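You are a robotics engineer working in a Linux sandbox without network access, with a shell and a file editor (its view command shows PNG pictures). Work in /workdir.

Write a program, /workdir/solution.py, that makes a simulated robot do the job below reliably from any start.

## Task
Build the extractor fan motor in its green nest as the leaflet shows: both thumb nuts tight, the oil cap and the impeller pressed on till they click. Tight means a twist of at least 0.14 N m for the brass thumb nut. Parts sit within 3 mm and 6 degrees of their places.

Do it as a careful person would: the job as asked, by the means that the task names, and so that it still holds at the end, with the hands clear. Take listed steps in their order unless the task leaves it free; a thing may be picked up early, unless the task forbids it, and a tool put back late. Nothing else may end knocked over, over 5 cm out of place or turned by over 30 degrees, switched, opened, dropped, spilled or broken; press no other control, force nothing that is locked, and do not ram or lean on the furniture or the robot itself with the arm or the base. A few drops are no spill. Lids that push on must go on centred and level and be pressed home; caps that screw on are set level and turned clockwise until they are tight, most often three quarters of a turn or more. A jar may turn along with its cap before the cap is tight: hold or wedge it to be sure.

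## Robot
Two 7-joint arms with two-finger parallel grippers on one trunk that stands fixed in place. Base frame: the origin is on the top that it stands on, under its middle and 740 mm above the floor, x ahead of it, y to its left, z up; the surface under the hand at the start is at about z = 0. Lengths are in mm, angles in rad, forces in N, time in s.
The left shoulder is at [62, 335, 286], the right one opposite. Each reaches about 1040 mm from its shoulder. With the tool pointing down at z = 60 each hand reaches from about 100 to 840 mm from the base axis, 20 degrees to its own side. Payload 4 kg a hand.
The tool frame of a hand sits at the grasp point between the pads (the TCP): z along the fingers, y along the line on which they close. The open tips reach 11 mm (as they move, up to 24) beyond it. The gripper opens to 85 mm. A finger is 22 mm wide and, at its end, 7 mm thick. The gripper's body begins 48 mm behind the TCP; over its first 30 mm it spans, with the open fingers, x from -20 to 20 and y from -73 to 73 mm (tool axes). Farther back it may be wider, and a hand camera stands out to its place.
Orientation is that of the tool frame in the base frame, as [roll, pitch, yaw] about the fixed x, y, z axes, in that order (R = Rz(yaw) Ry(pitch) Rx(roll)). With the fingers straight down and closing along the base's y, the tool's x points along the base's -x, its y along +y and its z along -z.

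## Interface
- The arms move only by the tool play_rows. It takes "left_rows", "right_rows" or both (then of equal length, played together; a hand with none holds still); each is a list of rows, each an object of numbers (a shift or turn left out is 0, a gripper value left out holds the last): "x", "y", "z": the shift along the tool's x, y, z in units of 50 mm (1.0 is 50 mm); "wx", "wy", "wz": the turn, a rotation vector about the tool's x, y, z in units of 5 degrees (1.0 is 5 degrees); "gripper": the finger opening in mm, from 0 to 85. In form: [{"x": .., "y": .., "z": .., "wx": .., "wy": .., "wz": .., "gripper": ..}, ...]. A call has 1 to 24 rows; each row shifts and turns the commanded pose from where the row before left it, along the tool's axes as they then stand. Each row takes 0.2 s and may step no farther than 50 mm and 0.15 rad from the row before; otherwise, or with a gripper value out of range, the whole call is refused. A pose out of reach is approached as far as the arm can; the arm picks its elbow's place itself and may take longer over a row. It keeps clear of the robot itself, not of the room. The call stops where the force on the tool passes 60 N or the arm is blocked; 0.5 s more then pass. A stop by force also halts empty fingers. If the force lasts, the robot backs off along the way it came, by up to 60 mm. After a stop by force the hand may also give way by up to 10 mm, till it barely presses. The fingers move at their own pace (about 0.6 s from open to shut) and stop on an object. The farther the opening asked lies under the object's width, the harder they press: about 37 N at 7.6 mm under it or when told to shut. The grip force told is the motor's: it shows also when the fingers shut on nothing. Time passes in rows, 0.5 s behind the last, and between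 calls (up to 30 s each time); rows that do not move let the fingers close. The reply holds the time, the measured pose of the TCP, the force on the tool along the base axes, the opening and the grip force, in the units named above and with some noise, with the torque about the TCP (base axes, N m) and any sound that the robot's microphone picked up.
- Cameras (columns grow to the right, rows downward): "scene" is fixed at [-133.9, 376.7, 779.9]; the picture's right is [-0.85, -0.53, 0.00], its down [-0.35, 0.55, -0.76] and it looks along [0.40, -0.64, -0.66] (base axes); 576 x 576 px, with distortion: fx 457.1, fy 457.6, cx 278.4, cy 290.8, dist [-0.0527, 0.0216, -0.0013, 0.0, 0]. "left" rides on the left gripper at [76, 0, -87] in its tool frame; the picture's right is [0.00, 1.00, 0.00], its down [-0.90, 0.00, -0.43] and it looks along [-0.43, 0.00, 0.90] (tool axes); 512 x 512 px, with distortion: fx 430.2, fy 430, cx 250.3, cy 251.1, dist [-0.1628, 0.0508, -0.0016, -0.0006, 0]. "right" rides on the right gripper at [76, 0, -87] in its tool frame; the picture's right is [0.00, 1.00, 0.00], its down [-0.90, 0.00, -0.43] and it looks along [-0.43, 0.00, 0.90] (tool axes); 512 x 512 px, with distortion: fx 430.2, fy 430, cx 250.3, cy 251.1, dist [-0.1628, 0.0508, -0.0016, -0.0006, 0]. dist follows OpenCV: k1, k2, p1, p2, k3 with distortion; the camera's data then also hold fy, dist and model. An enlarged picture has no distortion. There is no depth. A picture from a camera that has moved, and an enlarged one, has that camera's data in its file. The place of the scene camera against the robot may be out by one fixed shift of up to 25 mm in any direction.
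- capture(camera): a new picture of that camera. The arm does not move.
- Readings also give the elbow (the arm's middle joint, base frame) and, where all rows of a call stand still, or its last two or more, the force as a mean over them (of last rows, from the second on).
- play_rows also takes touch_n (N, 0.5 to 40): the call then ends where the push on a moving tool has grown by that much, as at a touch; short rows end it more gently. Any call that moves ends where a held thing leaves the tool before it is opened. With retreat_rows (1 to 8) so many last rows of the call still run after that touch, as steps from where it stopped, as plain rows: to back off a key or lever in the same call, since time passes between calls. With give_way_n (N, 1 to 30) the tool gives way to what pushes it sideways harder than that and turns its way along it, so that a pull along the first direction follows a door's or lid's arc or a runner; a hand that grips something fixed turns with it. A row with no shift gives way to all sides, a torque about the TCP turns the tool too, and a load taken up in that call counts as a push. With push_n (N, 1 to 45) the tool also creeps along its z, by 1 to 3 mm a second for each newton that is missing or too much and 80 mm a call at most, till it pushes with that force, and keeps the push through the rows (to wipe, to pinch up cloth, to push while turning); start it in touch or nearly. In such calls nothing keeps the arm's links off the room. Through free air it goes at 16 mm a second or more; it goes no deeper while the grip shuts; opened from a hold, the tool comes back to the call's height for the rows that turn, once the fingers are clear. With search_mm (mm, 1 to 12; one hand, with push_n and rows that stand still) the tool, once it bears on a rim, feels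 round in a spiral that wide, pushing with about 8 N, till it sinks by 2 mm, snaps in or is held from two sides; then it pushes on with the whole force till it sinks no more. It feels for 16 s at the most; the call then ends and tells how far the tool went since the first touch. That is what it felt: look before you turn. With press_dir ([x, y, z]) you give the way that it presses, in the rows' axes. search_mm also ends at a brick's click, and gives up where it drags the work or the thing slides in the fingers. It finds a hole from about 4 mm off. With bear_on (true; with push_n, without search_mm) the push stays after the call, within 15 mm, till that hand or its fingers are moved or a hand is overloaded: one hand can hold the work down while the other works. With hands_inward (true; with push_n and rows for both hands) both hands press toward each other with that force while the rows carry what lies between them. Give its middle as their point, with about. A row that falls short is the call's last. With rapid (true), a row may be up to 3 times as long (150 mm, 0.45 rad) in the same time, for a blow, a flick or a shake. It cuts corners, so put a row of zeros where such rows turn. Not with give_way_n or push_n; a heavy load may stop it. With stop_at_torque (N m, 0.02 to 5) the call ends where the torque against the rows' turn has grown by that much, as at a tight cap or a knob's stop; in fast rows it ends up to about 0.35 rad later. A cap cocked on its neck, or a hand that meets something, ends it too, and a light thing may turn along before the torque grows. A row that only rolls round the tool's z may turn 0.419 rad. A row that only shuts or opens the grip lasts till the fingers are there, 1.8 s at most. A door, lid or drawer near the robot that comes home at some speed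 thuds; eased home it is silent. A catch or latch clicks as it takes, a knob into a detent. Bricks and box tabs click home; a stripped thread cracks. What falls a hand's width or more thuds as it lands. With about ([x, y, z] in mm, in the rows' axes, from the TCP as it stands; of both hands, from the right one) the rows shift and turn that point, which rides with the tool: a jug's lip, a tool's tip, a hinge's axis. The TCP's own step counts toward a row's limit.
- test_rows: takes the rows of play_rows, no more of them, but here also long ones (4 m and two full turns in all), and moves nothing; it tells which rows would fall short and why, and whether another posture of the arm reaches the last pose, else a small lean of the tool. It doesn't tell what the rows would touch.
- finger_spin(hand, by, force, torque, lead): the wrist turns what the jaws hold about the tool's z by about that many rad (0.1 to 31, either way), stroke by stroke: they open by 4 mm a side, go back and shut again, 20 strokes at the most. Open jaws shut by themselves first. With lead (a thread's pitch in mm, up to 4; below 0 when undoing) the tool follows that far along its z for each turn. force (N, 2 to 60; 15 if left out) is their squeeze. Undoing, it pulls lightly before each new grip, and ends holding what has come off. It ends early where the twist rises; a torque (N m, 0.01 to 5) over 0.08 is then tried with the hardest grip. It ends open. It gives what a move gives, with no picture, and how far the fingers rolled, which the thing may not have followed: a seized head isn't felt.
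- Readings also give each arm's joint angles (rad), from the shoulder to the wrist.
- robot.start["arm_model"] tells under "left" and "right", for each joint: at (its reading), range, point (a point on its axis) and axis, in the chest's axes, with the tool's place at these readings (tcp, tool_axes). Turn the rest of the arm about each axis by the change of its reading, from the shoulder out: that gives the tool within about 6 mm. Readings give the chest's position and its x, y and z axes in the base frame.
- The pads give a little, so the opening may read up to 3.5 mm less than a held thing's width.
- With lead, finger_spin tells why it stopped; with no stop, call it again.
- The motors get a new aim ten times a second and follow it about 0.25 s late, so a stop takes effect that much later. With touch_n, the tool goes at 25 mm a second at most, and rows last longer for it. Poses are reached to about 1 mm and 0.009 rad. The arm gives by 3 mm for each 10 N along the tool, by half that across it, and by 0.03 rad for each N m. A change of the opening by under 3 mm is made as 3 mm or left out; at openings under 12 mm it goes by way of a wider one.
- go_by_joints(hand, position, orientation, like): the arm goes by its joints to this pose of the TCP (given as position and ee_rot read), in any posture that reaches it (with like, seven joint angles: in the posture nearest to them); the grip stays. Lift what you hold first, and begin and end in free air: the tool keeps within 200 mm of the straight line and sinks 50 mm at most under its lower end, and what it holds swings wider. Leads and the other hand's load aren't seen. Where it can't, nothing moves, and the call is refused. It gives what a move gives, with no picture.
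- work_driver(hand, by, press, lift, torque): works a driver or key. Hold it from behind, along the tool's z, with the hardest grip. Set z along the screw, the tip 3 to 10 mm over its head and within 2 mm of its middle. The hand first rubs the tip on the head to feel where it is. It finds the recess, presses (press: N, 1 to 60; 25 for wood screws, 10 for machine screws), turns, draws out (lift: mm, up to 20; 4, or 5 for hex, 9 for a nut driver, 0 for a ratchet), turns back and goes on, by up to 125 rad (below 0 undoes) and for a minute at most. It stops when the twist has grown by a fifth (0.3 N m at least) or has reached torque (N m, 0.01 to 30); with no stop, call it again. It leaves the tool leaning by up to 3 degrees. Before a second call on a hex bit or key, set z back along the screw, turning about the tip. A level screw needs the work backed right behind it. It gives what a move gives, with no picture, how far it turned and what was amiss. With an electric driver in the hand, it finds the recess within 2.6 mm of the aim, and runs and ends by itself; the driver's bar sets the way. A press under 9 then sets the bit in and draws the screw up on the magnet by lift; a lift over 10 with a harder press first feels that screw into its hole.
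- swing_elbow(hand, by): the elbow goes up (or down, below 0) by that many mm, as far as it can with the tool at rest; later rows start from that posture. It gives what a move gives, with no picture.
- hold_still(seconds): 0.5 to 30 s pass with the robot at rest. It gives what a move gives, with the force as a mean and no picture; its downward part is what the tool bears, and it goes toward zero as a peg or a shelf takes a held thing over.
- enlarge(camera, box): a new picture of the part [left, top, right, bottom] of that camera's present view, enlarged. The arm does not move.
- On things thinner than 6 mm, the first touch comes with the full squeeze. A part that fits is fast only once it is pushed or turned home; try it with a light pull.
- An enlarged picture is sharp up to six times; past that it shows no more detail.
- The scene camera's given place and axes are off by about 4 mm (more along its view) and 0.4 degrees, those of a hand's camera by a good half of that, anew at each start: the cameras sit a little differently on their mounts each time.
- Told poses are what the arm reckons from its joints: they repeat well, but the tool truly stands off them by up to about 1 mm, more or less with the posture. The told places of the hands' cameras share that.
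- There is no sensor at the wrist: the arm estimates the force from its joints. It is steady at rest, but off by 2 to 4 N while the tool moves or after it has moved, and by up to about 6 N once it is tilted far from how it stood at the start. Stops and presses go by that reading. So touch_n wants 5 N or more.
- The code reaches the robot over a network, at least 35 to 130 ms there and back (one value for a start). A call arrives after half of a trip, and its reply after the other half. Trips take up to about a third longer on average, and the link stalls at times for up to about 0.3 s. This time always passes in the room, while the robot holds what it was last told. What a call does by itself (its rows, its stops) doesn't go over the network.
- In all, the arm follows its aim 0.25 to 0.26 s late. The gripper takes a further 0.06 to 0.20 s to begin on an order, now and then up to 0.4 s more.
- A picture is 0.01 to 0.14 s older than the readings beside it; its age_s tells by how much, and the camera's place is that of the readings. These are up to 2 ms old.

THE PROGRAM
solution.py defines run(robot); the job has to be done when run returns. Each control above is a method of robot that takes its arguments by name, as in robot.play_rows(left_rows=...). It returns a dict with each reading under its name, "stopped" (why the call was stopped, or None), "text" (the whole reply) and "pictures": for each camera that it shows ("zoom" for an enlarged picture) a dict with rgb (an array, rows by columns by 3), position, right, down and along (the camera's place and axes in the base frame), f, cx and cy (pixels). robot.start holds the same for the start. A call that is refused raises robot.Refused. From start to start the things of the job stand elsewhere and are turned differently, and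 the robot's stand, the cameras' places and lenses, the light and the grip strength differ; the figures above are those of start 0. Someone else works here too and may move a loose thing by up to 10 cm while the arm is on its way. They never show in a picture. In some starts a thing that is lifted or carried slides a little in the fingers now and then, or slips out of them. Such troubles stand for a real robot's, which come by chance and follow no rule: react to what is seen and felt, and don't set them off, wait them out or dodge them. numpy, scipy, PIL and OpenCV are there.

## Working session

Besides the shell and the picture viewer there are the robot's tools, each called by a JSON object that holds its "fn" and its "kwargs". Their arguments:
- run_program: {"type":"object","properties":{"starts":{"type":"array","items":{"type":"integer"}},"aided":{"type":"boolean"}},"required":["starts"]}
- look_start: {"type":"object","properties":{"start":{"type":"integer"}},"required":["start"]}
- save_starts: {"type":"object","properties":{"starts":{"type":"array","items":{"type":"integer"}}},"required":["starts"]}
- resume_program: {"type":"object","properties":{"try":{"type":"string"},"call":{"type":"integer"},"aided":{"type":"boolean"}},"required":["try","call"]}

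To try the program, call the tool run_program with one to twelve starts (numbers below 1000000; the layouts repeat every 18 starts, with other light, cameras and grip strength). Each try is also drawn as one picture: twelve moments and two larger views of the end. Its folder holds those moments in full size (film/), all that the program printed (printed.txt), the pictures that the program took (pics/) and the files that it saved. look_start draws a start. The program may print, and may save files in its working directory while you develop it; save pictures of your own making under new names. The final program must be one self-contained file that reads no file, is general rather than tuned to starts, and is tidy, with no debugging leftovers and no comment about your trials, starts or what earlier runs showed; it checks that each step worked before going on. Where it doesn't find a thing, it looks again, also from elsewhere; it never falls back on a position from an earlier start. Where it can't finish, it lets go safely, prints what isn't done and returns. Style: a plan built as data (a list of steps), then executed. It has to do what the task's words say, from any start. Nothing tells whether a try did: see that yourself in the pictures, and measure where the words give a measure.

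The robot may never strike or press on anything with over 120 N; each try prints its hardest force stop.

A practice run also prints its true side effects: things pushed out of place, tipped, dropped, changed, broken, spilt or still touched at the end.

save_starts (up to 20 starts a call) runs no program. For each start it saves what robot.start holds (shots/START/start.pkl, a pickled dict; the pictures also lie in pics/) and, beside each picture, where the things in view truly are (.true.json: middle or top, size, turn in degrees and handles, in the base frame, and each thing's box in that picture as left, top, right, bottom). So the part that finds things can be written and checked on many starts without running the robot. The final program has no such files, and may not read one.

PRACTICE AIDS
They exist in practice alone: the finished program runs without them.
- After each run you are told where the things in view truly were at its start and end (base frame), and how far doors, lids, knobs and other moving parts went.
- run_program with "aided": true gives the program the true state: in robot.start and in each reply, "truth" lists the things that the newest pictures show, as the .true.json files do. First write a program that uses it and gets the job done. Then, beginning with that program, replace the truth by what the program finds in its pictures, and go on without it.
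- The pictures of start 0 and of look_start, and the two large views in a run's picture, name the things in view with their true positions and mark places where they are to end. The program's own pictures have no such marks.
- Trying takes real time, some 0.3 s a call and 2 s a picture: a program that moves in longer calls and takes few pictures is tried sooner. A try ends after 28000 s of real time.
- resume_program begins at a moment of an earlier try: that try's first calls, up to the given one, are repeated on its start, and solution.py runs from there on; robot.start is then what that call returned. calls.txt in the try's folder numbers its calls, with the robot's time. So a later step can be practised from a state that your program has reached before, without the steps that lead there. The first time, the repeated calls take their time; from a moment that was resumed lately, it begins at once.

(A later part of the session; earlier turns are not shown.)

```bash
cd /workdir && cat src/40_arm.py src/50_grasping.py
```

```text
# ---------------------------------------------------------------- an arm

FINGERS_DOWN = np.diag([1.0, -1.0, -1.0])
UPPER_ARM, FOREARM, HAND = 420.8, 314.3, 309.5
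OPEN = 85.0


class Trouble(Exception):
    """Something went otherwise than planned."""


class Arm:
    """Moves one arm and takes the pictures of its camera. tool is its measured pose, aim the commanded one."""

    def __init__(self, robot, side):
        self.robot, self.side, start = robot, side, robot.start
        self.outward = 1 if side == 'left' else -1
        self.shoulder = np.add(start['chest position'], [*start['arm_model'][side]['point'][0][:2], 0])
        self.heard = ''
        self.read(start)
        self.aim, self.mount = self.tool, Pose()
        self.lens = View(start['pictures'][side])
        self.lens.camera = self.tool.inverse() @ self.lens.camera

    def read(self, reply):
        position, angles, self.width, self.joints, self.force, self.torque = (
            reply[f'{self.side}_{name}']
            for name in ('position', 'ee_rot', 'grip_width', 'joint angles', 'ft_force', 'ft_torque'))
        self.heard += str(reply.get('heard', ''))
        self.tool = Pose(position, Rotation.from_euler('xyz', angles).as_matrix())
        return reply

    def send(self, control, **arguments):
        try:
            return getattr(self.robot, control)(**arguments)
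        except self.robot.Refused as refusal:
            raise Trouble(f'{control} was refused: {refusal}') from None

    def call(self, control, **arguments):
        """Runs one of the robot's own routines with this hand."""
        reply = self.read(self.send(control, hand=self.side, **arguments))
        self.aim = self.tool
        return reply

    def play(self, rows, **options):
        return self.read(self.send('play_rows', **{f'{self.side}_rows': rows}, **options))

    def refresh(self):
        self.read(self.send('hold_still', seconds=0.5))
        self.aim = self.tool

    def follow(self, poses, stride=48.0, twist=0.145, opening=None, **options):
        """Goes through the poses in straight lines, by stride mm and twist rad a row at most."""
        rows, at = [], self.aim
        for pose in poses:
            shift, rotation = pose.p - at.p, turn_of(at.R.T @ pose.R)
            if np.linalg.norm(shift) + np.linalg.norm(rotation) < 1e-3 and pose is not poses[-1]:
                continue
            n = max(1, math.ceil(np.linalg.norm(shift) / stride), math.ceil(np.linalg.norm(rotation) / twist))
            for k in range(n):
                steps = [*(shift @ at.R @ turn(rotation * k / n) / 50), *(np.degrees(rotation) / 5)]
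                rows.append({name: float(step / n) for name, step in zip(('x', 'y', 'z', 'wx', 'wy', 'wz'), steps)})
            at = pose
        if opening is not None:
            rows[0]['gripper'] = float(min(opening, OPEN))
        if np.linalg.norm(at.p - self.aim.p) > 12 and not options:
            rows += [{}] * 2
        for first in range(0, len(rows), 24):
            reply = self.play(rows[first:first + 24], **options)
            if reply['stopped']:
                break
        off = self.tool.p - at.p
        trust = 1.0 if reply['stopped'] or np.linalg.norm(off) > 1.2 else 0.55
        self.aim = Pose(at.p + trust * off, at.R @ turn(trust * turn_of(at.R.T @ self.tool.R)))
        return reply

    def go(self, *poses, **options):
        """A move through free air, which has to arrive."""
        for way, allowed in ((poses, 1.5), (poses[-1:], 3.0)):
            reply = self.follow(way, **options)
            if reply['stopped']:
                raise Trouble(f'the {self.side} arm was stopped: {reply["stopped"]}')
            miss = self.tool.inverse() @ poses[-1]
            miss = max(np.linalg.norm(miss.p), 120 * np.linalg.norm(turn_of(miss.R)))
            if miss < allowed:
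                return
            if miss > 25:
                break
        raise Trouble(f'the {self.side} arm fell short of its aim')

    def push(self, force, rows=6, **options):
        """Presses straight down with that force."""
        reply = self.play([{}] * rows, push_n=force, press_dir=[float(c) for c in -self.tool.R[2]], **options)
        self.aim = self.tool
        return reply

    def roll(self, by, opening=None):
        """Sets the fingers, if asked, and then turns the tool about its own axis."""
        n = math.ceil(abs(by) / 0.41) or 1
        fingers = [] if opening is None else [{'gripper': float(opening)}]
        reply = self.play(fingers + [{'wz': math.degrees(by / n) / 5}] * n)
        self.aim = self.tool
        if reply['stopped']:
            raise Trouble(f'the {self.side} arm was stopped: {reply["stopped"]}')

    def set_fingers(self, opening):
        return self.play([{'gripper': float(np.clip(opening, 0, OPEN))}])

    def posture(self, tool):
        """Bearing and distance of the wrist from the shoulder, height of the TCP, lean (two) and spin of the tool."""
        wrist = tool.p - HAND * tool.R[:, 2] - self.shoulder
        bearing = math.atan2(wrist[1], wrist[0])
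        axes = about_z(-bearing) @ tool.R
        lean = swing(-UP, axes[:, 2])
        across = lean.T @ axes[:, 0]
        return np.array([bearing, math.hypot(*wrist[:2]), tool.p[2], *turn_of(lean)[:2], math.atan2(across[1], across[0])])

    def tool_at(self, bearing, distance, height, lean_x=0.0, lean_y=0.0, spin=0.0):
        axes = about_z(bearing) @ turn([lean_x, lean_y, 0]) @ about_z(spin) @ FINGERS_DOWN
        x, y, _ = self.shoulder + distance * about_z(bearing)[:, 0] + HAND * axes[:, 2]
        return Pose((x, y, height), axes)

    def upright(self, place, spin=0.0):
        """The tool's pose at a place, with the fingers straight down."""
        return self.tool_at(*self.posture(Pose(place, FINGERS_DOWN))[:3], spin=spin)

    def reaches(self, tool):
        """Whether the arm gets there with its elbow up and its joints clear of their stops."""
        bearing, distance, height, _, _, spin = self.posture(tool)
        rise = height - HAND * tool.R[2, 2] - self.shoulder[2]
        fold = (distance ** 2 + rise ** 2 - UPPER_ARM ** 2 - FOREARM ** 2) / (2 * UPPER_ARM * FOREARM)
        if not -0.795 < fold < 0.9 or not -1.3 < self.outward * bearing < 1.9 or abs(spin) > 2.6:
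            return False
        elbow = math.acos(fold)
        pitch = math.atan2(distance, rise) + math.atan2(UPPER_ARM * math.sin(elbow), FOREARM + UPPER_ARM * fold)
        along = tool.R[:, 2] @ about_z(bearing) @ about_y(pitch)
        return along[2] > math.cos(1.9) and along[0] > -0.1

    def route(self, goal, stride):
        """Poses from the present one round the shoulder to the goal, two for each row of that stride."""
        a, b = self.posture(self.aim), self.posture(goal)
        a[5] += 2 * math.pi * round((-self.outward * self.joints[6] - a[5]) / (2 * math.pi))
        fine = [self.tool_at(*(a + (b - a) * share)) for share in np.linspace(0, 1, 21)]
        rows = max(max(np.linalg.norm(q.p - p.p) / (stride - 1), np.linalg.norm(turn_of(p.R.T @ q.R)) / 0.14)
                   for p, q in zip(fine, fine[1:])) * 20
        return [self.tool_at(*(a + (b - a) * share)) for share in np.linspace(0, 1, 2 * math.ceil(rows) + 1)]

    def raise_elbow(self):
        if abs(self.joints[2]) > 0.4:
            self.call('swing_elbow', by=200.0)

    def picture(self, box):
        picture = self.send('enlarge', camera=self.side, box=[int(edge) for edge in box])['pictures']['zoom']
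        return View(picture, self.mount, [(fingers_shape(round(self.width, 1)), self.tool)])

    def look_at(self, points, border=8):
        """An enlarged picture that takes in the points."""
        pixels = self.lens.project((self.tool @ self.lens.camera @ self.mount @ self.lens.camera.inverse()).inverse()(points))
        low, high, full = pixels.min(0), pixels.max(0), self.lens.size[0]
        size = np.clip((high - low).max() + 2 * border, full / 5, full)
        corner = np.clip((low + high - size) / 2, 0, full - size)
        return self.picture([*corner, *(corner + size)])

    def calibrate(self):
        """Finds how the camera really sits, from where it sees the open pads."""
        pads = pads_shape(self.width)
        views = [self.look_at(self.tool(pads.edges[side * pads.edges[:, 1] > 0, :3]), 20) for side in (-1, 1)]
        for view in views:
            view.covers = []
        camera = views[0].camera
        seen = best(fit(pads, self.tool.shifted(camera.R[:, 2] * depth), views, slack=5.0, tilt=0.006, spin=0.006,
                        span=8.0, pivot=self.lens.camera.p) for depth in np.arange(-12, 13, 3))
        if seen.score < 0.7:
            raise Trouble(f'the {self.side} camera does not show its fingers clearly')
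        self.mount = self.mount @ camera.inverse() @ self.tool @ seen.pose.inverse() @ camera


# ---------------------------------------------------------------- choosing how to take hold

LEANS = np.radians([0, 10, -10, 18, -18, 26, -26, 35, -35, 45, -45, 55, -55])
LEAST_ROOM = 0.8


def clearance(tool, blocks, points):
    """The least gap between blocks that ride with the tool and some points; below 0 if one is inside."""
    local = tool.inverse()(points).astype(np.float32)
    local = local[(np.abs(local[:, :2]) < 125).all(1)]
    gap = 25.0
    for low, high in np.array(blocks, np.float32).reshape(-1, 3, 2).transpose(0, 2, 1):
        gap = np.maximum(low - local, local - high).max(1).min(initial=gap)
    return float(gap)


def lowest(tool, blocks):
    """The height of the blocks' lowest corner."""
    return tool.p[2] + (np.reshape(blocks, (-1, 3, 2)) * tool.R[2][:, None]).min(2).sum(1).min()


@dataclass
class Hold:
    """A way for an arm to hold a thing: held is the thing's pose in the tool's axes."""
    arm: Arm
    kind: Kind
    grip: Grip
    held: Pose
    opening: float = OPEN

    @property
    def lean(self):
        return math.acos(np.clip(-self.held.R[2, 2], -1, 1))

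    @property
    def pose(self):
        return self.arm.tool @ self.held

    @property
    def on_something(self):
        return self.arm.width > self.grip.shut + 1.0

    @property
    def as_planned(self):
        return self.on_something and -3.8 < self.arm.width - self.grip.width < 1.8

    def slid_poses(self):
        """Poses that the thing may have taken by sliding down or swinging between the pads."""
        pivot = Pose(self.pose(self.grip.point), self.arm.tool.R)
        return [(pivot @ Pose(R=about_y(angle)) @ pivot.inverse() @ self.pose).raised(-drop)
                for angle in (0, -0.15, 0.15, -0.35, 0.35) for drop in (0, 4, 8, 12)]

    @property
    def squashed(self):
        """The thing's shape and its distortion: a soft thing is only as wide as the gap between the pads."""
        share = min(1.0, (self.arm.width + 0.1) / self.grip.width) if self.grip.soft else 1.0
        return self.kind.shape, Pose(R=self.held.R.T @ np.diag([1, share, 1]) @ self.held.R)

    def tool_for(self, pose):
        return pose @ self.held.inverse()

    def room(self, pose, points, opening):
        """How much room the hand has with the thing at that pose; below 0 where it can't be there."""
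        tool, fingers = self.tool_for(pose), finger_blocks(self.grip.width, min(opening, OPEN))
        if not (self.arm.reaches(tool) and self.arm.reaches(tool.raised(80))):
            return -1.0
        if lowest(tool, fingers) < 0.5 or lowest(tool, BODY) < 10:
            return -1.0
        return min(clearance(tool, fingers, points), clearance(tool, BODY, points) - 4)

    def strain(self, pose):
        """A measure of how awkward the arm stands with the thing at that pose."""
        _, distance, _, lean_x, lean_y, spin = self.arm.posture(self.tool_for(pose))
        return (5 * math.hypot(lean_x, lean_y) + 0.25 * spin ** 2
                + max(0, 275 - distance) / 15 + max(0, distance - 520) / 60)


def tool_poses(thing, grip):
    """The poses of the tool from which its pads close on the grip."""
    axis, point = thing.pose.R[:, 2], thing.pose(grip.point)
    level = abs(axis[2]) > 0.9
    if grip.across is not None:
        closings = [side * thing.pose.R @ grip.across for side in (-1, 1)]
    elif level:
        closings = [thing.pose.R @ about_z(k * math.pi / 12)[:, 0] for k in range(24)]
    else:
        closings = [side * unit(np.cross(axis, UP)) for side in (-1, 1)]
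    pads = finger_blocks(grip.width, grip.width)
    for closing in (c for c in closings if abs(c[2]) < 0.3):
        down = -np.sign(axis[2]) * axis if level else unit(closing * closing[2] - UP)
        for lean in LEANS:
            along = turn(closing * lean) @ down
            axes = np.column_stack([np.cross(closing, along), closing, along])
            touch = [np.clip(-15 * lean, -6.5, 6.5), 0, tip_reach(grip.width) - grip.bite]
            tool = Pose(point - axes @ touch, axes)
            yield tool.raised(np.clip(1.5 - lowest(tool, pads), 0, 3))


def ways_to_pick(thing, arms, bench):
    """(cost, hold) for each way to take the thing from where it lies, the best first."""
    points, ways = bench.obstacles(thing.middle, without=thing), []
    for rank, grip in enumerate(thing.kind.grips):
        for tool in tool_poses(thing, grip):
            reaching = [arm for arm in arms if arm.reaches(tool)]
            own = finger_blocks(grip.width + 2, min(grip.width + 12, OPEN)) + BODY
            if not reaching or clearance(tool, own, thing.cloud) < 0.1:
                continue
            for arm in reaching:
                hold = Hold(arm, thing.kind, grip, tool.inverse() @ thing.pose, min(grip.width + 12, OPEN))
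                room = hold.room(thing.pose, points, hold.opening)
                if room < 4:
                    hold.opening = min(grip.width + 6, OPEN)
                    room = hold.room(thing.pose, points, hold.opening) - 0.01
                    room = min(room, 4)
                if room > LEAST_ROOM:
                    ways.append((hold.strain(thing.pose) + 10 / room + 3 * rank + 3 * arms.index(arm), hold))
    return sorted(ways, key=lambda way: way[0])


def best_way_down(hold, poses, points):
    """(cost, pose) for the best of the poses in which to leave the held thing; None if the hand fits none."""
    rooms = ((hold.room(pose, points, hold.grip.width + 4), pose) for pose in poses)
    return min(((hold.strain(pose) + 8 / room, pose) for room, pose in rooms if room > LEAST_ROOM),
               key=lambda way: way[0], default=None)


def like_poses(kind, pose):
    turns = kind.folds or 24
    return [pose @ standing(0, 0, 0, k * 2 * math.pi / turns) for k in range(turns)]


def way_to_seat(thing, seat, most_lean, arms, bench):
    """The best (hold, pose at the seat) that takes the thing there in one go; None if there is none."""
    points, found, known = bench.obstacles(seat.p, without=thing), [], {}
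    for cost, hold in ways_to_pick(thing, arms, bench):
        if hold.lean > most_lean + 0.01 or found and cost > min(way[0] for way in found):
            continue
        alike = (hold.arm, hold.grip, round(hold.held.R[0, 2], 2), thing.kind.folds and round(hold.held.yaw, 2))
        if alike not in known:
            known[alike] = best_way_down(hold, like_poses(thing.kind, seat), points)
            if known[alike]:
                found.append((cost + known[alike][0], hold, known[alike][1]))
    return min(found, key=lambda way: way[0])[1:] if found else None


def rests_from(hold, pose):
    """The axes in which the held thing can be set down: upright, or from upside down on its side."""
    axis, closing = pose.R[:, 2], hold.tool_for(pose).R[:, 1]
    if axis[2] > -0.6:
        return [swing(axis, UP) @ pose.R]
    sideways = [swing(axis, side * unit(np.cross(closing, UP))) @ pose.R for side in (-1, 1)]
    return [axes for axes in sideways if SIDE in hold.kind.falls and (not hold.kind.folds or abs(axes[2, 0]) < 0.2)]


def rest_poses(hold, pose, spot):
    """Poses of the held thing lying at a spot, turned every way."""
    shape = hold.kind.shape
    for axes in rests_from(hold, pose):
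        for k in range(16):
            turned = about_z(k * math.pi / 8) @ axes
            yield Pose([*(spot - turned @ shape.middle)[:2], -(shape.edges[:, :3] @ turned[2]).min()], turned)


def way_to_spot(thing, holds, bench, serves):
    """The first of the holds that can lay the thing on a free spot in a pose that serves, and that pose."""
    spots = bench.free_spots(thing.middle, thing)
    for hold in holds:
        roomy = [spot for spot in spots if 285 < np.linalg.norm((spot - hold.arm.shoulder)[:2]) < 690]
        for spot in roomy[:40:5]:
            points = bench.obstacles(spot, without=thing)
            poses = [pose for pose in rest_poses(hold, thing.pose, spot) if hold.arm.reaches(hold.tool_for(pose))
                     and clearance(pose, [np.column_stack([thing.kind.shape.low, thing.kind.shape.high]).ravel()], points) > 12]
            for _ in range(3):
                way = best_way_down(hold, poses, points)
                if way is None:
                    break
                if serves(way[1]):
                    return hold, way[1]
                poses.remove(way[1])
    return None
```

```bash
cd /workdir && cat src/60_building.py
```

```text
# ---------------------------------------------------------------- the plan

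@dataclass
class Step:
    """A part goes to place (mm) on the part of the step named by onto, and slides for the last entry mm of its way.

    finish is 'set', 'screw' or 'press'; lean is how far the hand may lean from the part's axis.
    """
    name: str
    kind: Kind
    onto: str
    place: tuple
    entry: float
    finish: str = 'set'
    lean: float = 0.0
    on_shaft: bool = False
    short: float = 3.0


PLAN = [
    Step('studded bracket', BRACKET, 'nest', (0, 0, 9), 8, lean=0.35),
    Step('lower bush', BUSH, 'studded bracket', (0, 0, 3.4), 8.5, lean=0.35),
    Step('stator core', CORE, 'studded bracket', (0, 0, 25.5), 46, lean=0.35),
    Step('field coil', COIL, 'stator core', (0, 34.95, -6.7), 14, lean=0.35),
    Step('rotor', ROTOR, 'lower bush', (0, 0, 2.3), 36.5, lean=0.97),
    Step('spacer', SPACER, 'rotor', (0, 0, 39), 56, on_shaft=True),
    Step('bridge bracket', BRIDGE, 'studded bracket', (0, 0, 41.7), 45, lean=0.35, on_shaft=True),
    Step('first thumb nut', NUT, 'studded bracket', (STUD_X, 0, 61), 10, 'screw', short=7.3),
    Step('second thumb nut', NUT, 'studded bracket', (-STUD_X, 0, 61), 10, 'screw', short=7.3),
    Step('upper bush', BUSH, 'bridge bracket', (0, 0, 18.4), 40.5, on_shaft=True),
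    Step('felt ring', FELT, 'upper bush', (0, 0, 16.7), 24, on_shaft=True),
    Step('oil cap', CAP, 'bridge bracket', (0, 0, 27), 32, 'press', on_shaft=True, short=5),
    Step('impeller', IMPELLER, 'rotor', (0, 0, 83.5), 11.5, 'press', on_shaft=True, short=5),
]

LOOKOUTS = [(-1.15, 225, 390), (-0.85, 470, 345), (-0.3, 470, 345), (-0.3, 225, 390),
            (0.3, 470, 345), (0.85, 470, 345), (0.5, 225, 390), (1.15, 225, 390)]
PARKED = {'left': (-0.2, 250, 390), 'right': (-1.1, 300, 350)}
LOOK_GAP, TIP_GAP, ATTEMPTS = 24.0, 8.0, 8
PITCH, STROKE, TWIST = 0.8, 4.5, 0.2


# ---------------------------------------------------------------- doing it

class Builder:
    def __init__(self, robot):
        self.arms = [Arm(robot, 'right'), Arm(robot, 'left')]
        self.bench = Bench([(0, 0, 72)] + [(*arm.shoulder[:2], 52) for arm in self.arms])
        self.placed = {}
        self.active, self.hold, self.lost_at = None, None, None

    # ---- moving about

    def park(self, arm):
        self.active = None
        self.travel(arm, arm.tool_at(*PARKED[arm.side]), least=350)
        self.active = None

    def travel(self, arm, goal, opening=None, least=0.0):
        """Takes the hand to the goal over what stands on the way; with a part in it slowly, and no higher than need be."""
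        if self.active not in (None, arm):
            self.park(self.active)
        self.active, stride = arm, 24.0 if self.hold else 48.0
        blocks = BODY + finger_blocks(*sorted([arm.width, opening or arm.width]))
        if self.hold:
            cloud = self.hold.held(self.hold.kind.shape.cloud)
            blocks.append(np.column_stack([cloud.min(0), cloud.max(0)]).ravel())
        points = np.vstack([self.bench.heaps] + [thing.cloud for thing in self.bench.things])

        def clear_height(tool):
            tool = tool.raised(12 + self.bench.tallest_near(tool.p) - lowest(tool, blocks))
            while clearance(tool, blocks, points) < 10 and tool.p[2] < 400:
                tool = tool.raised(8)
            return max(tool.p[2], least)

        route = arm.route(goal, stride)
        level = np.array([tool.p for tool in route])
        needed = np.array([clear_height(tool) for tool in route])
        needed[-1] = max(needed[-1], goal.p[2])
        apart = np.linalg.norm((level[:, None] - level)[..., :2], axis=2)
        heights = (needed - np.maximum(apart - stride, 0)).max(1)
        heights[0] = max(heights[0], level[0, 2])
        if not self.hold:
            heights = np.maximum(heights, level[:, 2])
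        arm.go(*[tool.raised(height - tool.p[2]) for tool, height in zip(route, heights)][::2], goal,
               opening=opening, stride=stride)
        arm.raise_elbow()

    # ---- looking around

    def look_from(self, arm, lookouts):
        views = []
        for lookout in lookouts:
            self.travel(arm, arm.tool_at(*lookout), OPEN)
            views += [arm.picture(box) for box in ([0, 5, 300, 305], [212, 5, 512, 305])]
        return views

    def prepare(self):
        self.park(self.arms[1])
        for arm in self.arms:
            arm.calibrate()
        self.bench.update(self.look_from(self.arms[0], LOOKOUTS))
        if self.bench.nest is None:
            raise Trouble('the nest is not to be seen')
        self.placed['nest'] = self.bench.nest

    def look_around(self, point):
        """Looks again at the table round a point."""
        arm = self.arms[0]
        x, y, _ = point - arm.shoulder
        bearing, distance = math.atan2(y, x), np.clip(math.hypot(x, y) + 45, 225, 500)
        aside = 60 / distance
        self.bench.update(self.look_from(arm, [(np.clip(bearing + d, -1.5, 1.2), distance, 390 if distance < 300 else 345)
                                               for d in (-aside, aside)]))

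    def locate(self, kind):
        """The loose things of a kind, looked for again if none is known."""
        def known():
            return [thing for thing in self.bench.loose if thing.kind is kind]
        if not known():
            self.bench.update(self.look_from(self.arms[0], LOOKOUTS))
        if not known():
            raise Trouble(f'no {kind.name} is to be seen')
        return known()

    # ---- picking up

    def lose_sight(self, thing, why):
        self.bench.loose.remove(thing)
        self.lost_at = thing.middle
        raise Trouble(why)

    def see_closely(self, arm, thing):
        """The thing's pose from near by."""
        view = arm.look_at(thing.cloud, 30)
        shape, covers = thing.kind.shape, [other.body for other in self.bench.things if other is not thing]
        resting = fit(shape, thing.pose, [view], (4, 4, 1.0), 0.002, 0.1, covers, span=8)
        leaning = fit(shape, resting.pose, [view], (2, 2, 1.5), 0.15, 0.1, covers)
        seen = leaning if leaning.score > resting.score + 0.06 else resting
        if seen.score < (0.35 if Thing(thing.kind, seen.pose).has_its_colour([view]) else 0.5):
            self.lose_sight(thing, f'the {thing.kind.name} is no longer where it was')
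        return seen.pose

    def pick(self, thing, hold):
        arm, tool = hold.arm, hold.tool_for(thing.pose)
        rise = max(50.0, thing.cloud[:, 2].max() - lowest(tool, finger_blocks(hold.opening, hold.opening)) + 20)
        self.travel(arm, tool.shifted(-rise * tool.R[:, 2]), hold.opening)
        thing.pose = self.see_closely(arm, thing)
        tool = hold.tool_for(thing.pose)
        above = tool.shifted(-(rise - 10) * tool.R[:, 2])
        arm.go(above)
        arm.follow([tool], stride=5.0, touch_n=9)
        if np.linalg.norm(arm.tool.p - tool.p) > 2.5:
            arm.follow([above], stride=12.0)
            self.lose_sight(thing, f'the fingers met something on their way to the {thing.kind.name}')
        arm.set_fingers(hold.grip.shut)
        if not hold.as_planned:
            arm.set_fingers(hold.opening)
            arm.follow([above], stride=12.0)
            self.lose_sight(thing, f'the fingers did not close on the {thing.kind.name} as they should')
        self.bench.loose.remove(thing)
        self.hold = hold
        arm.go(arm.aim.raised(25), stride=12.0)
        self.check_grip()

    def check_grip(self):
        if not self.hold.as_planned:
            raise Trouble(f'the fingers no longer hold the {self.hold.kind.name} as they should')

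    def see_held(self):
        """Finds how the thing really sits between the fingers; it may have slid or swung there."""
        hold, arm = self.hold, self.hold.arm
        self.check_grip()
        cloud = hold.pose(hold.kind.shape.cloud)
        view = arm.look_at(np.vstack([cloud, cloud - 6 * UP]), 16)
        seen = fit([hold.squashed], hold.pose, [view], 1.5, 0.02, 0.02, span=4)
        if seen.score < 0.5 or np.linalg.norm(seen.pose.p - hold.pose.p) > 2.5:
            slid = best(fit([hold.squashed], pose, [view], 2.5, 0.06, 0.06, span=5) for pose in hold.slid_poses())
            seen = slid if slid.score > seen.score + 0.03 else seen
        if seen.score < 0.33:
            raise Trouble(f'the {hold.kind.name} is not to be seen between the fingers')
        hold.held = arm.tool.inverse() @ seen.pose

    def let_go(self):
        arm = self.active
        if self.hold:
            arm.set_fingers(max(arm.width, self.hold.grip.width) + 4)
            self.hold = None
        arm.go(arm.tool.raised(65), stride=20.0)

    def lay_down(self, pose):
        """Sets the held thing down by touch; where it can't be seen in the fingers, by touch alone."""
        hold, arm = self.hold, self.hold.arm
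        self.travel(arm, hold.tool_for(pose.raised(30)))
        with suppress(Trouble):
            self.see_held()
            arm.go(hold.tool_for(pose.raised(6)))
        if not hold.on_something:
            raise Trouble(f'the {hold.kind.name} has left the fingers')
        arm.follow([hold.tool_for(pose.raised(-1.2))], stride=2.0, touch_n=7)
        self.bench.loose.append(Thing(hold.kind, pose))
        self.let_go()

    def fetch(self, step):
        """Picks the step's part up so that it can go to its seat, by way of the table if need be; gives the seat."""
        def direct(thing):
            return way_to_seat(thing, self.seat(step), step.lean, self.arms, self.bench)

        for _ in range(4):
            things = self.locate(step.kind)
            for thing in things:
                if way := direct(thing):
                    self.pick(thing, way[0])
                    return way[1]
            for thing in things:
                def serves(pose):
                    before, thing.pose = thing.pose, pose
                    fine = pose.tilt > 1 or direct(thing)
                    thing.pose = before
                    return fine

                holds = [hold for _, hold in ways_to_pick(thing, self.arms, self.bench)]
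                if way := way_to_spot(thing, holds, self.bench, serves):
                    self.pick(thing, way[0])
                    self.lay_down(way[1])
                    break
            else:
                raise Trouble(f'the hands cannot get at the {step.kind.name}')
        raise Trouble(f'the {step.kind.name} will not lie so that it can be taken')

    # ---- building in

    def seat(self, step):
        base = self.placed[step.onto]
        return standing(*base.pose(step.place), (base if base.kind.folds else self.bench.nest).pose.yaw)

    def held_covers(self):
        return [(self.hold.kind.shape, self.hold.pose)] if self.hold else []

    def refit(self, things, view, slack, tilt, spin, span=0.0, pivot=None, covers=()):
        """Moves some things as one to where the view shows them; gives the score."""
        first = things[0].pose
        covers = [*covers, *self.held_covers(), *(other.body for other in self.bench.fixed if other not in things)]
        seen = fit([(thing.kind.shape, first.inverse() @ thing.pose) for thing in things], first, [view],
                   slack, tilt, spin, covers, span, pivot)
        if seen.score > 0.25:
            for thing in things:
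                thing.pose = seen.pose @ first.inverse() @ thing.pose
        return seen.score

    def see_assembly(self, arm, covers=()):
        """Corrects where the nest and all in it stand, as this arm reckons from where it is now."""
        bench = self.bench
        view = arm.look_at(np.vstack([thing.cloud for thing in bench.fixed]))
        if self.refit(bench.fixed, view, (2, 2, 1), 0.003, 0.01, span=4, covers=covers) <= 0.25:
            raise Trouble('the nest is not clearly to be seen')
        if bench.built:
            view = arm.look_at(np.vstack([thing.cloud for thing in bench.built]))
            self.refit(bench.built, view, (0.5, 0.5, 0.05), 0.002, 0.01, covers=covers)

    def see_shaft(self, arm):
        """Where the shaft's top end stands: the rotor may lean in its bush."""
        rotor = self.placed['rotor']
        tip = Thing(SHAFT_END, rotor.pose.raised(0))
        view = arm.look_at(tip.cloud, 20)
        seen = fit(SHAFT_END.shape, rotor.pose, [view], (2, 2, 0.05), 0.01, 0.01, self.held_covers(), span=4)
        return (seen.pose if seen.score > 0.4 else rotor.pose)((0, 0, SHAFT_TOP))

    def insert(self, step, seat):
        """Takes the held part over its seat, lines it up by sight and lets it down by touch."""
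        hold, arm = self.hold, self.hold.arm
        turned = standing(0, 0, 0, (self.seat(step).inverse() @ seat).yaw)
        self.travel(arm, hold.tool_for(seat.raised(step.entry + LOOK_GAP)))
        arm.heard = ''
        for _ in range(3):
            for gaps in ([9], [6.5, 4.5, 2.5]):
                self.see_held()
                if hold.lean > step.lean + 0.3 or hold.room(seat, self.bench.obstacles(seat.p), hold.grip.width + 3) < 0:
                    raise Trouble(f'the {step.name} has shifted too far in the fingers')
                self.see_assembly(arm)
                seat = self.seat(step) @ turned
                if len(gaps) == 1:
                    aside = (self.see_shaft(arm) - seat.p) * (1, 1, 0) if step.on_shaft else 0
                mouth = seat.raised(step.entry).shifted(aside)
                for gap in gaps:
                    arm.go(hold.tool_for(mouth.raised(gap)), stride=12.0)
            log('   hover', hold.pose.p - mouth.p)
            path = [mouth.raised(-4), seat.raised(step.entry - 9)] if step.on_shaft else []
            if self.slide_down(seat, [pose for pose in path if pose.p[2] > seat.p[2]], step.short):
                return hold.pose
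            arm.go(arm.aim.raised(step.entry + LOOK_GAP - (hold.pose.p[2] - seat.p[2])), stride=10.0)
        raise Trouble(f'the {step.name} does not go into its place')

    def slide_down(self, seat, path, short):
        """Lowers the part along the path till it is at most short of the seat; on a rim it feels for the hole."""
        hold, arm = self.hold, self.hold.arm

        def gap():
            self.check_grip()
            log('   gap', hold.pose.p - seat.p, arm.force)
            return hold.pose.p[2] - seat.p[2]

        for _ in range(4):
            ahead = [pose for pose in path if pose.p[2] < hold.pose.p[2] - 1] + [seat.raised(-4)]
            arm.follow([hold.tool_for(pose) for pose in ahead], stride=2.5, touch_n=7)
            met = gap()
            for options in ({}, {'search_mm': 3}):
                if gap() > max(short, met - 2):
                    arm.push(10, **options)
            if not short < gap() < met - 2:
                return gap() <= short and np.linalg.norm((hold.pose.p - seat.p)[:2]) < 4
            arm.follow([arm.aim.raised(1.5)])
        return False

    def screw(self, step, nut):
        """Runs the nut down in light strokes, with the hand on the stud's axis, and then tightens it."""
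        arm, width, seat = self.active, step.kind.grips[0].width, self.seat(step)
        arm.set_fingers(width + 7)
        self.hold, spin = None, arm.posture(arm.tool)[5]
        arm.go(arm.upright([*nut.p[:2], seat.p[2] + 10.5 + tip_reach(width)], spin), stride=12.0)
        arm.roll(spin - STROKE / 2)
        for _ in range(math.ceil(2 * math.pi * (nut.p[2] - seat.p[2]) / PITCH / STROKE)):
            arm.roll(STROKE, width - 3)
            if arm.width < width - 2:
                raise Trouble('the nut is no longer between the fingers')
            arm.roll(-STROKE, width + 6)
        for _ in range(4):
            reply = arm.call('finger_spin', by=6.0, force=15.0, torque=TWIST, lead=PITCH)
            log('   spin', reply['stopped'], [l for l in reply['text'].splitlines() if 'roll' in l])
            if 'twist' in (reply['stopped'] or ''):
                return
        raise Trouble('the nut does not come tight')

    def press(self, step, pose):
        """Pushes the part home till it clicks: in the grip at first, then with the finger tips on its top."""
        def clicked():
            return 'snap' in arm.heard or 'click' in arm.heard

        arm, seat = self.active, self.seat(step)
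        if self.hold and not clicked():
            arm.push(16, rows=10)
            log('   press', self.hold.pose.p - seat.p, arm.force, arm.heard)
        if not clicked():
            height = seat.p[2] + step.short + step.kind.shape.high[2] + tip_reach(TIP_GAP) + 4
            top = arm.upright([*pose.p[:2], height], arm.posture(arm.tool)[5])
            if self.hold:
                self.let_go()
            arm.set_fingers(TIP_GAP)
            arm.go(top)
            arm.follow([top.raised(-step.short - 6)], stride=2.5, touch_n=7)
        for force in (22, 30, 40):
            if not clicked():
                arm.push(force, rows=10)
                log('   press', force, round(arm.tool.p[2] - tip_reach(TIP_GAP) - seat.p[2] - step.kind.shape.high[2], 2), arm.force, arm.heard)
        if not clicked():
            raise Trouble('it does not click')

    def confirm(self, step, pose):
        """Checks by sight that the part sits in its place, and takes it for built in."""
        arm, seat = self.active, self.seat(step)
        turned = standing(0, 0, 0, step.kind.folds and (seat.inverse() @ pose).yaw)
        thing = Thing(step.kind, seat @ turned)
        self.see_assembly(arm, [thing.body])
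        thing.pose = self.seat(step) @ turned
        score = self.refit([thing], arm.look_at(thing.cloud, 20), (0.6, 0.6, 1.0), 0.02, 0.02, span=3)
        thing.pose = min(like_poses(step.kind, thing.pose), key=lambda like: abs((seat.inverse() @ like).yaw))
        off = self.seat(step).inverse() @ thing.pose
        log('   confirm', step.name, round(score, 2), off.p, np.degrees(turn_of(off.R)))
        if score < 0.3 or np.linalg.norm(off.p) > 3 or off.tilt > 0.08 or step.kind.folds and abs(off.yaw) > 0.09:
            raise Trouble(f'the {step.name} does not sit in its place')
        self.bench.built.append(thing)
        self.placed[step.name] = thing

    # ---- setting things right

    def free_hand(self):
        """Takes the hand up and lays aside what it still holds."""
        arm, hold = self.active, self.hold
        arm.refresh()
        if hold and not hold.on_something:
            self.lost_at, self.hold = hold.pose.p, None
        if not self.hold:
            arm.set_fingers(arm.width + 4)
        arm.go(arm.tool.raised(np.clip(190 - arm.tool.p[2], 2, 25 if hold and self.clear_of_nest(arm) else 150)), stride=12.0)
        if self.hold:
            with suppress(Trouble):
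                self.see_held()
            way = way_to_spot(Thing(hold.kind, hold.pose), [hold], self.bench, lambda pose: True)
            if way is None:
                raise Trouble(f'there is no place to lay the {hold.kind.name} down')
            self.lay_down(way[1])

    def clear_of_nest(self, arm):
        return np.linalg.norm((arm.tool.p - self.bench.nest.middle)[:2]) > 110

    def find_in_place(self, step):
        """The part's pose if it is on its way down to its seat, or there; else None."""
        arm, seat, shape = self.arms[0], self.seat(step), step.kind.shape
        self.travel(arm, arm.upright(seat.p + UP * (step.entry + shape.high[2] + 55)), OPEN)
        self.see_assembly(arm)
        seat = self.seat(step)
        view = arm.look_at(np.vstack([seat(shape.cloud), seat.raised(step.entry)(shape.cloud)]), 16)
        covers = [thing.body for thing in self.bench.fixed]
        seen = best(fit(shape, seat.raised(height), [view], (0.5, 0.5, 2), 0.02, 0.02, covers)
                    for height in np.arange(0, step.entry, 2.5))
        log('   in place', round(seen.score, 2), seen.pose.p - seat.p)
        return seen.pose if seen.score > 0.45 and seen.pose.p[2] > seat.p[2] - 2.5 else None

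    def recover(self, step):
        """Frees the hand after a mishap and looks for the part; gives its pose if it is in its place."""
        self.free_hand()
        lost_at, self.lost_at = self.lost_at, None
        if lost_at is not None and self.bench.missing(step.kind):
            self.look_around(lost_at)
        if self.bench.missing(step.kind) and (pose := self.find_in_place(step)):
            if pose.p[2] - self.seat(step).p[2] < step.short:
                return pose
            self.bench.loose.append(Thing(step.kind, pose))
        return None

    # ---- the steps

    def carry_out(self, step):
        for attempt in range(ATTEMPTS):
            try:
                pose = attempt and self.recover(step) or self.insert(step, self.fetch(step))
                if step.finish != 'set':
                    getattr(self, step.finish)(step, pose)
                self.let_go()
                self.confirm(step, pose)
                return
            except Trouble as trouble:
                print(f'{step.name}: {trouble}')
        raise Trouble(f'the {step.name} could not be built in')

    def stand_down(self):
        """Leaves the hands empty and clear of the work."""
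        for _ in range(3):
            with suppress(Trouble):
                if self.hold:
                    self.free_hand()
                if self.active:
                    self.park(self.active)
                return


def run(robot):
    builder = Builder(robot)
    try:
        builder.prepare()
        for step in PLAN:
            builder.carry_out(step)
    except Trouble as trouble:
        print(f'Stopped: {trouble}.')
    builder.stand_down()
    undone = [step.name for step in PLAN if step.name not in builder.placed]
    print(f'Not built in: {", ".join(undone)}.' if undone else 'The motor is built.')
```

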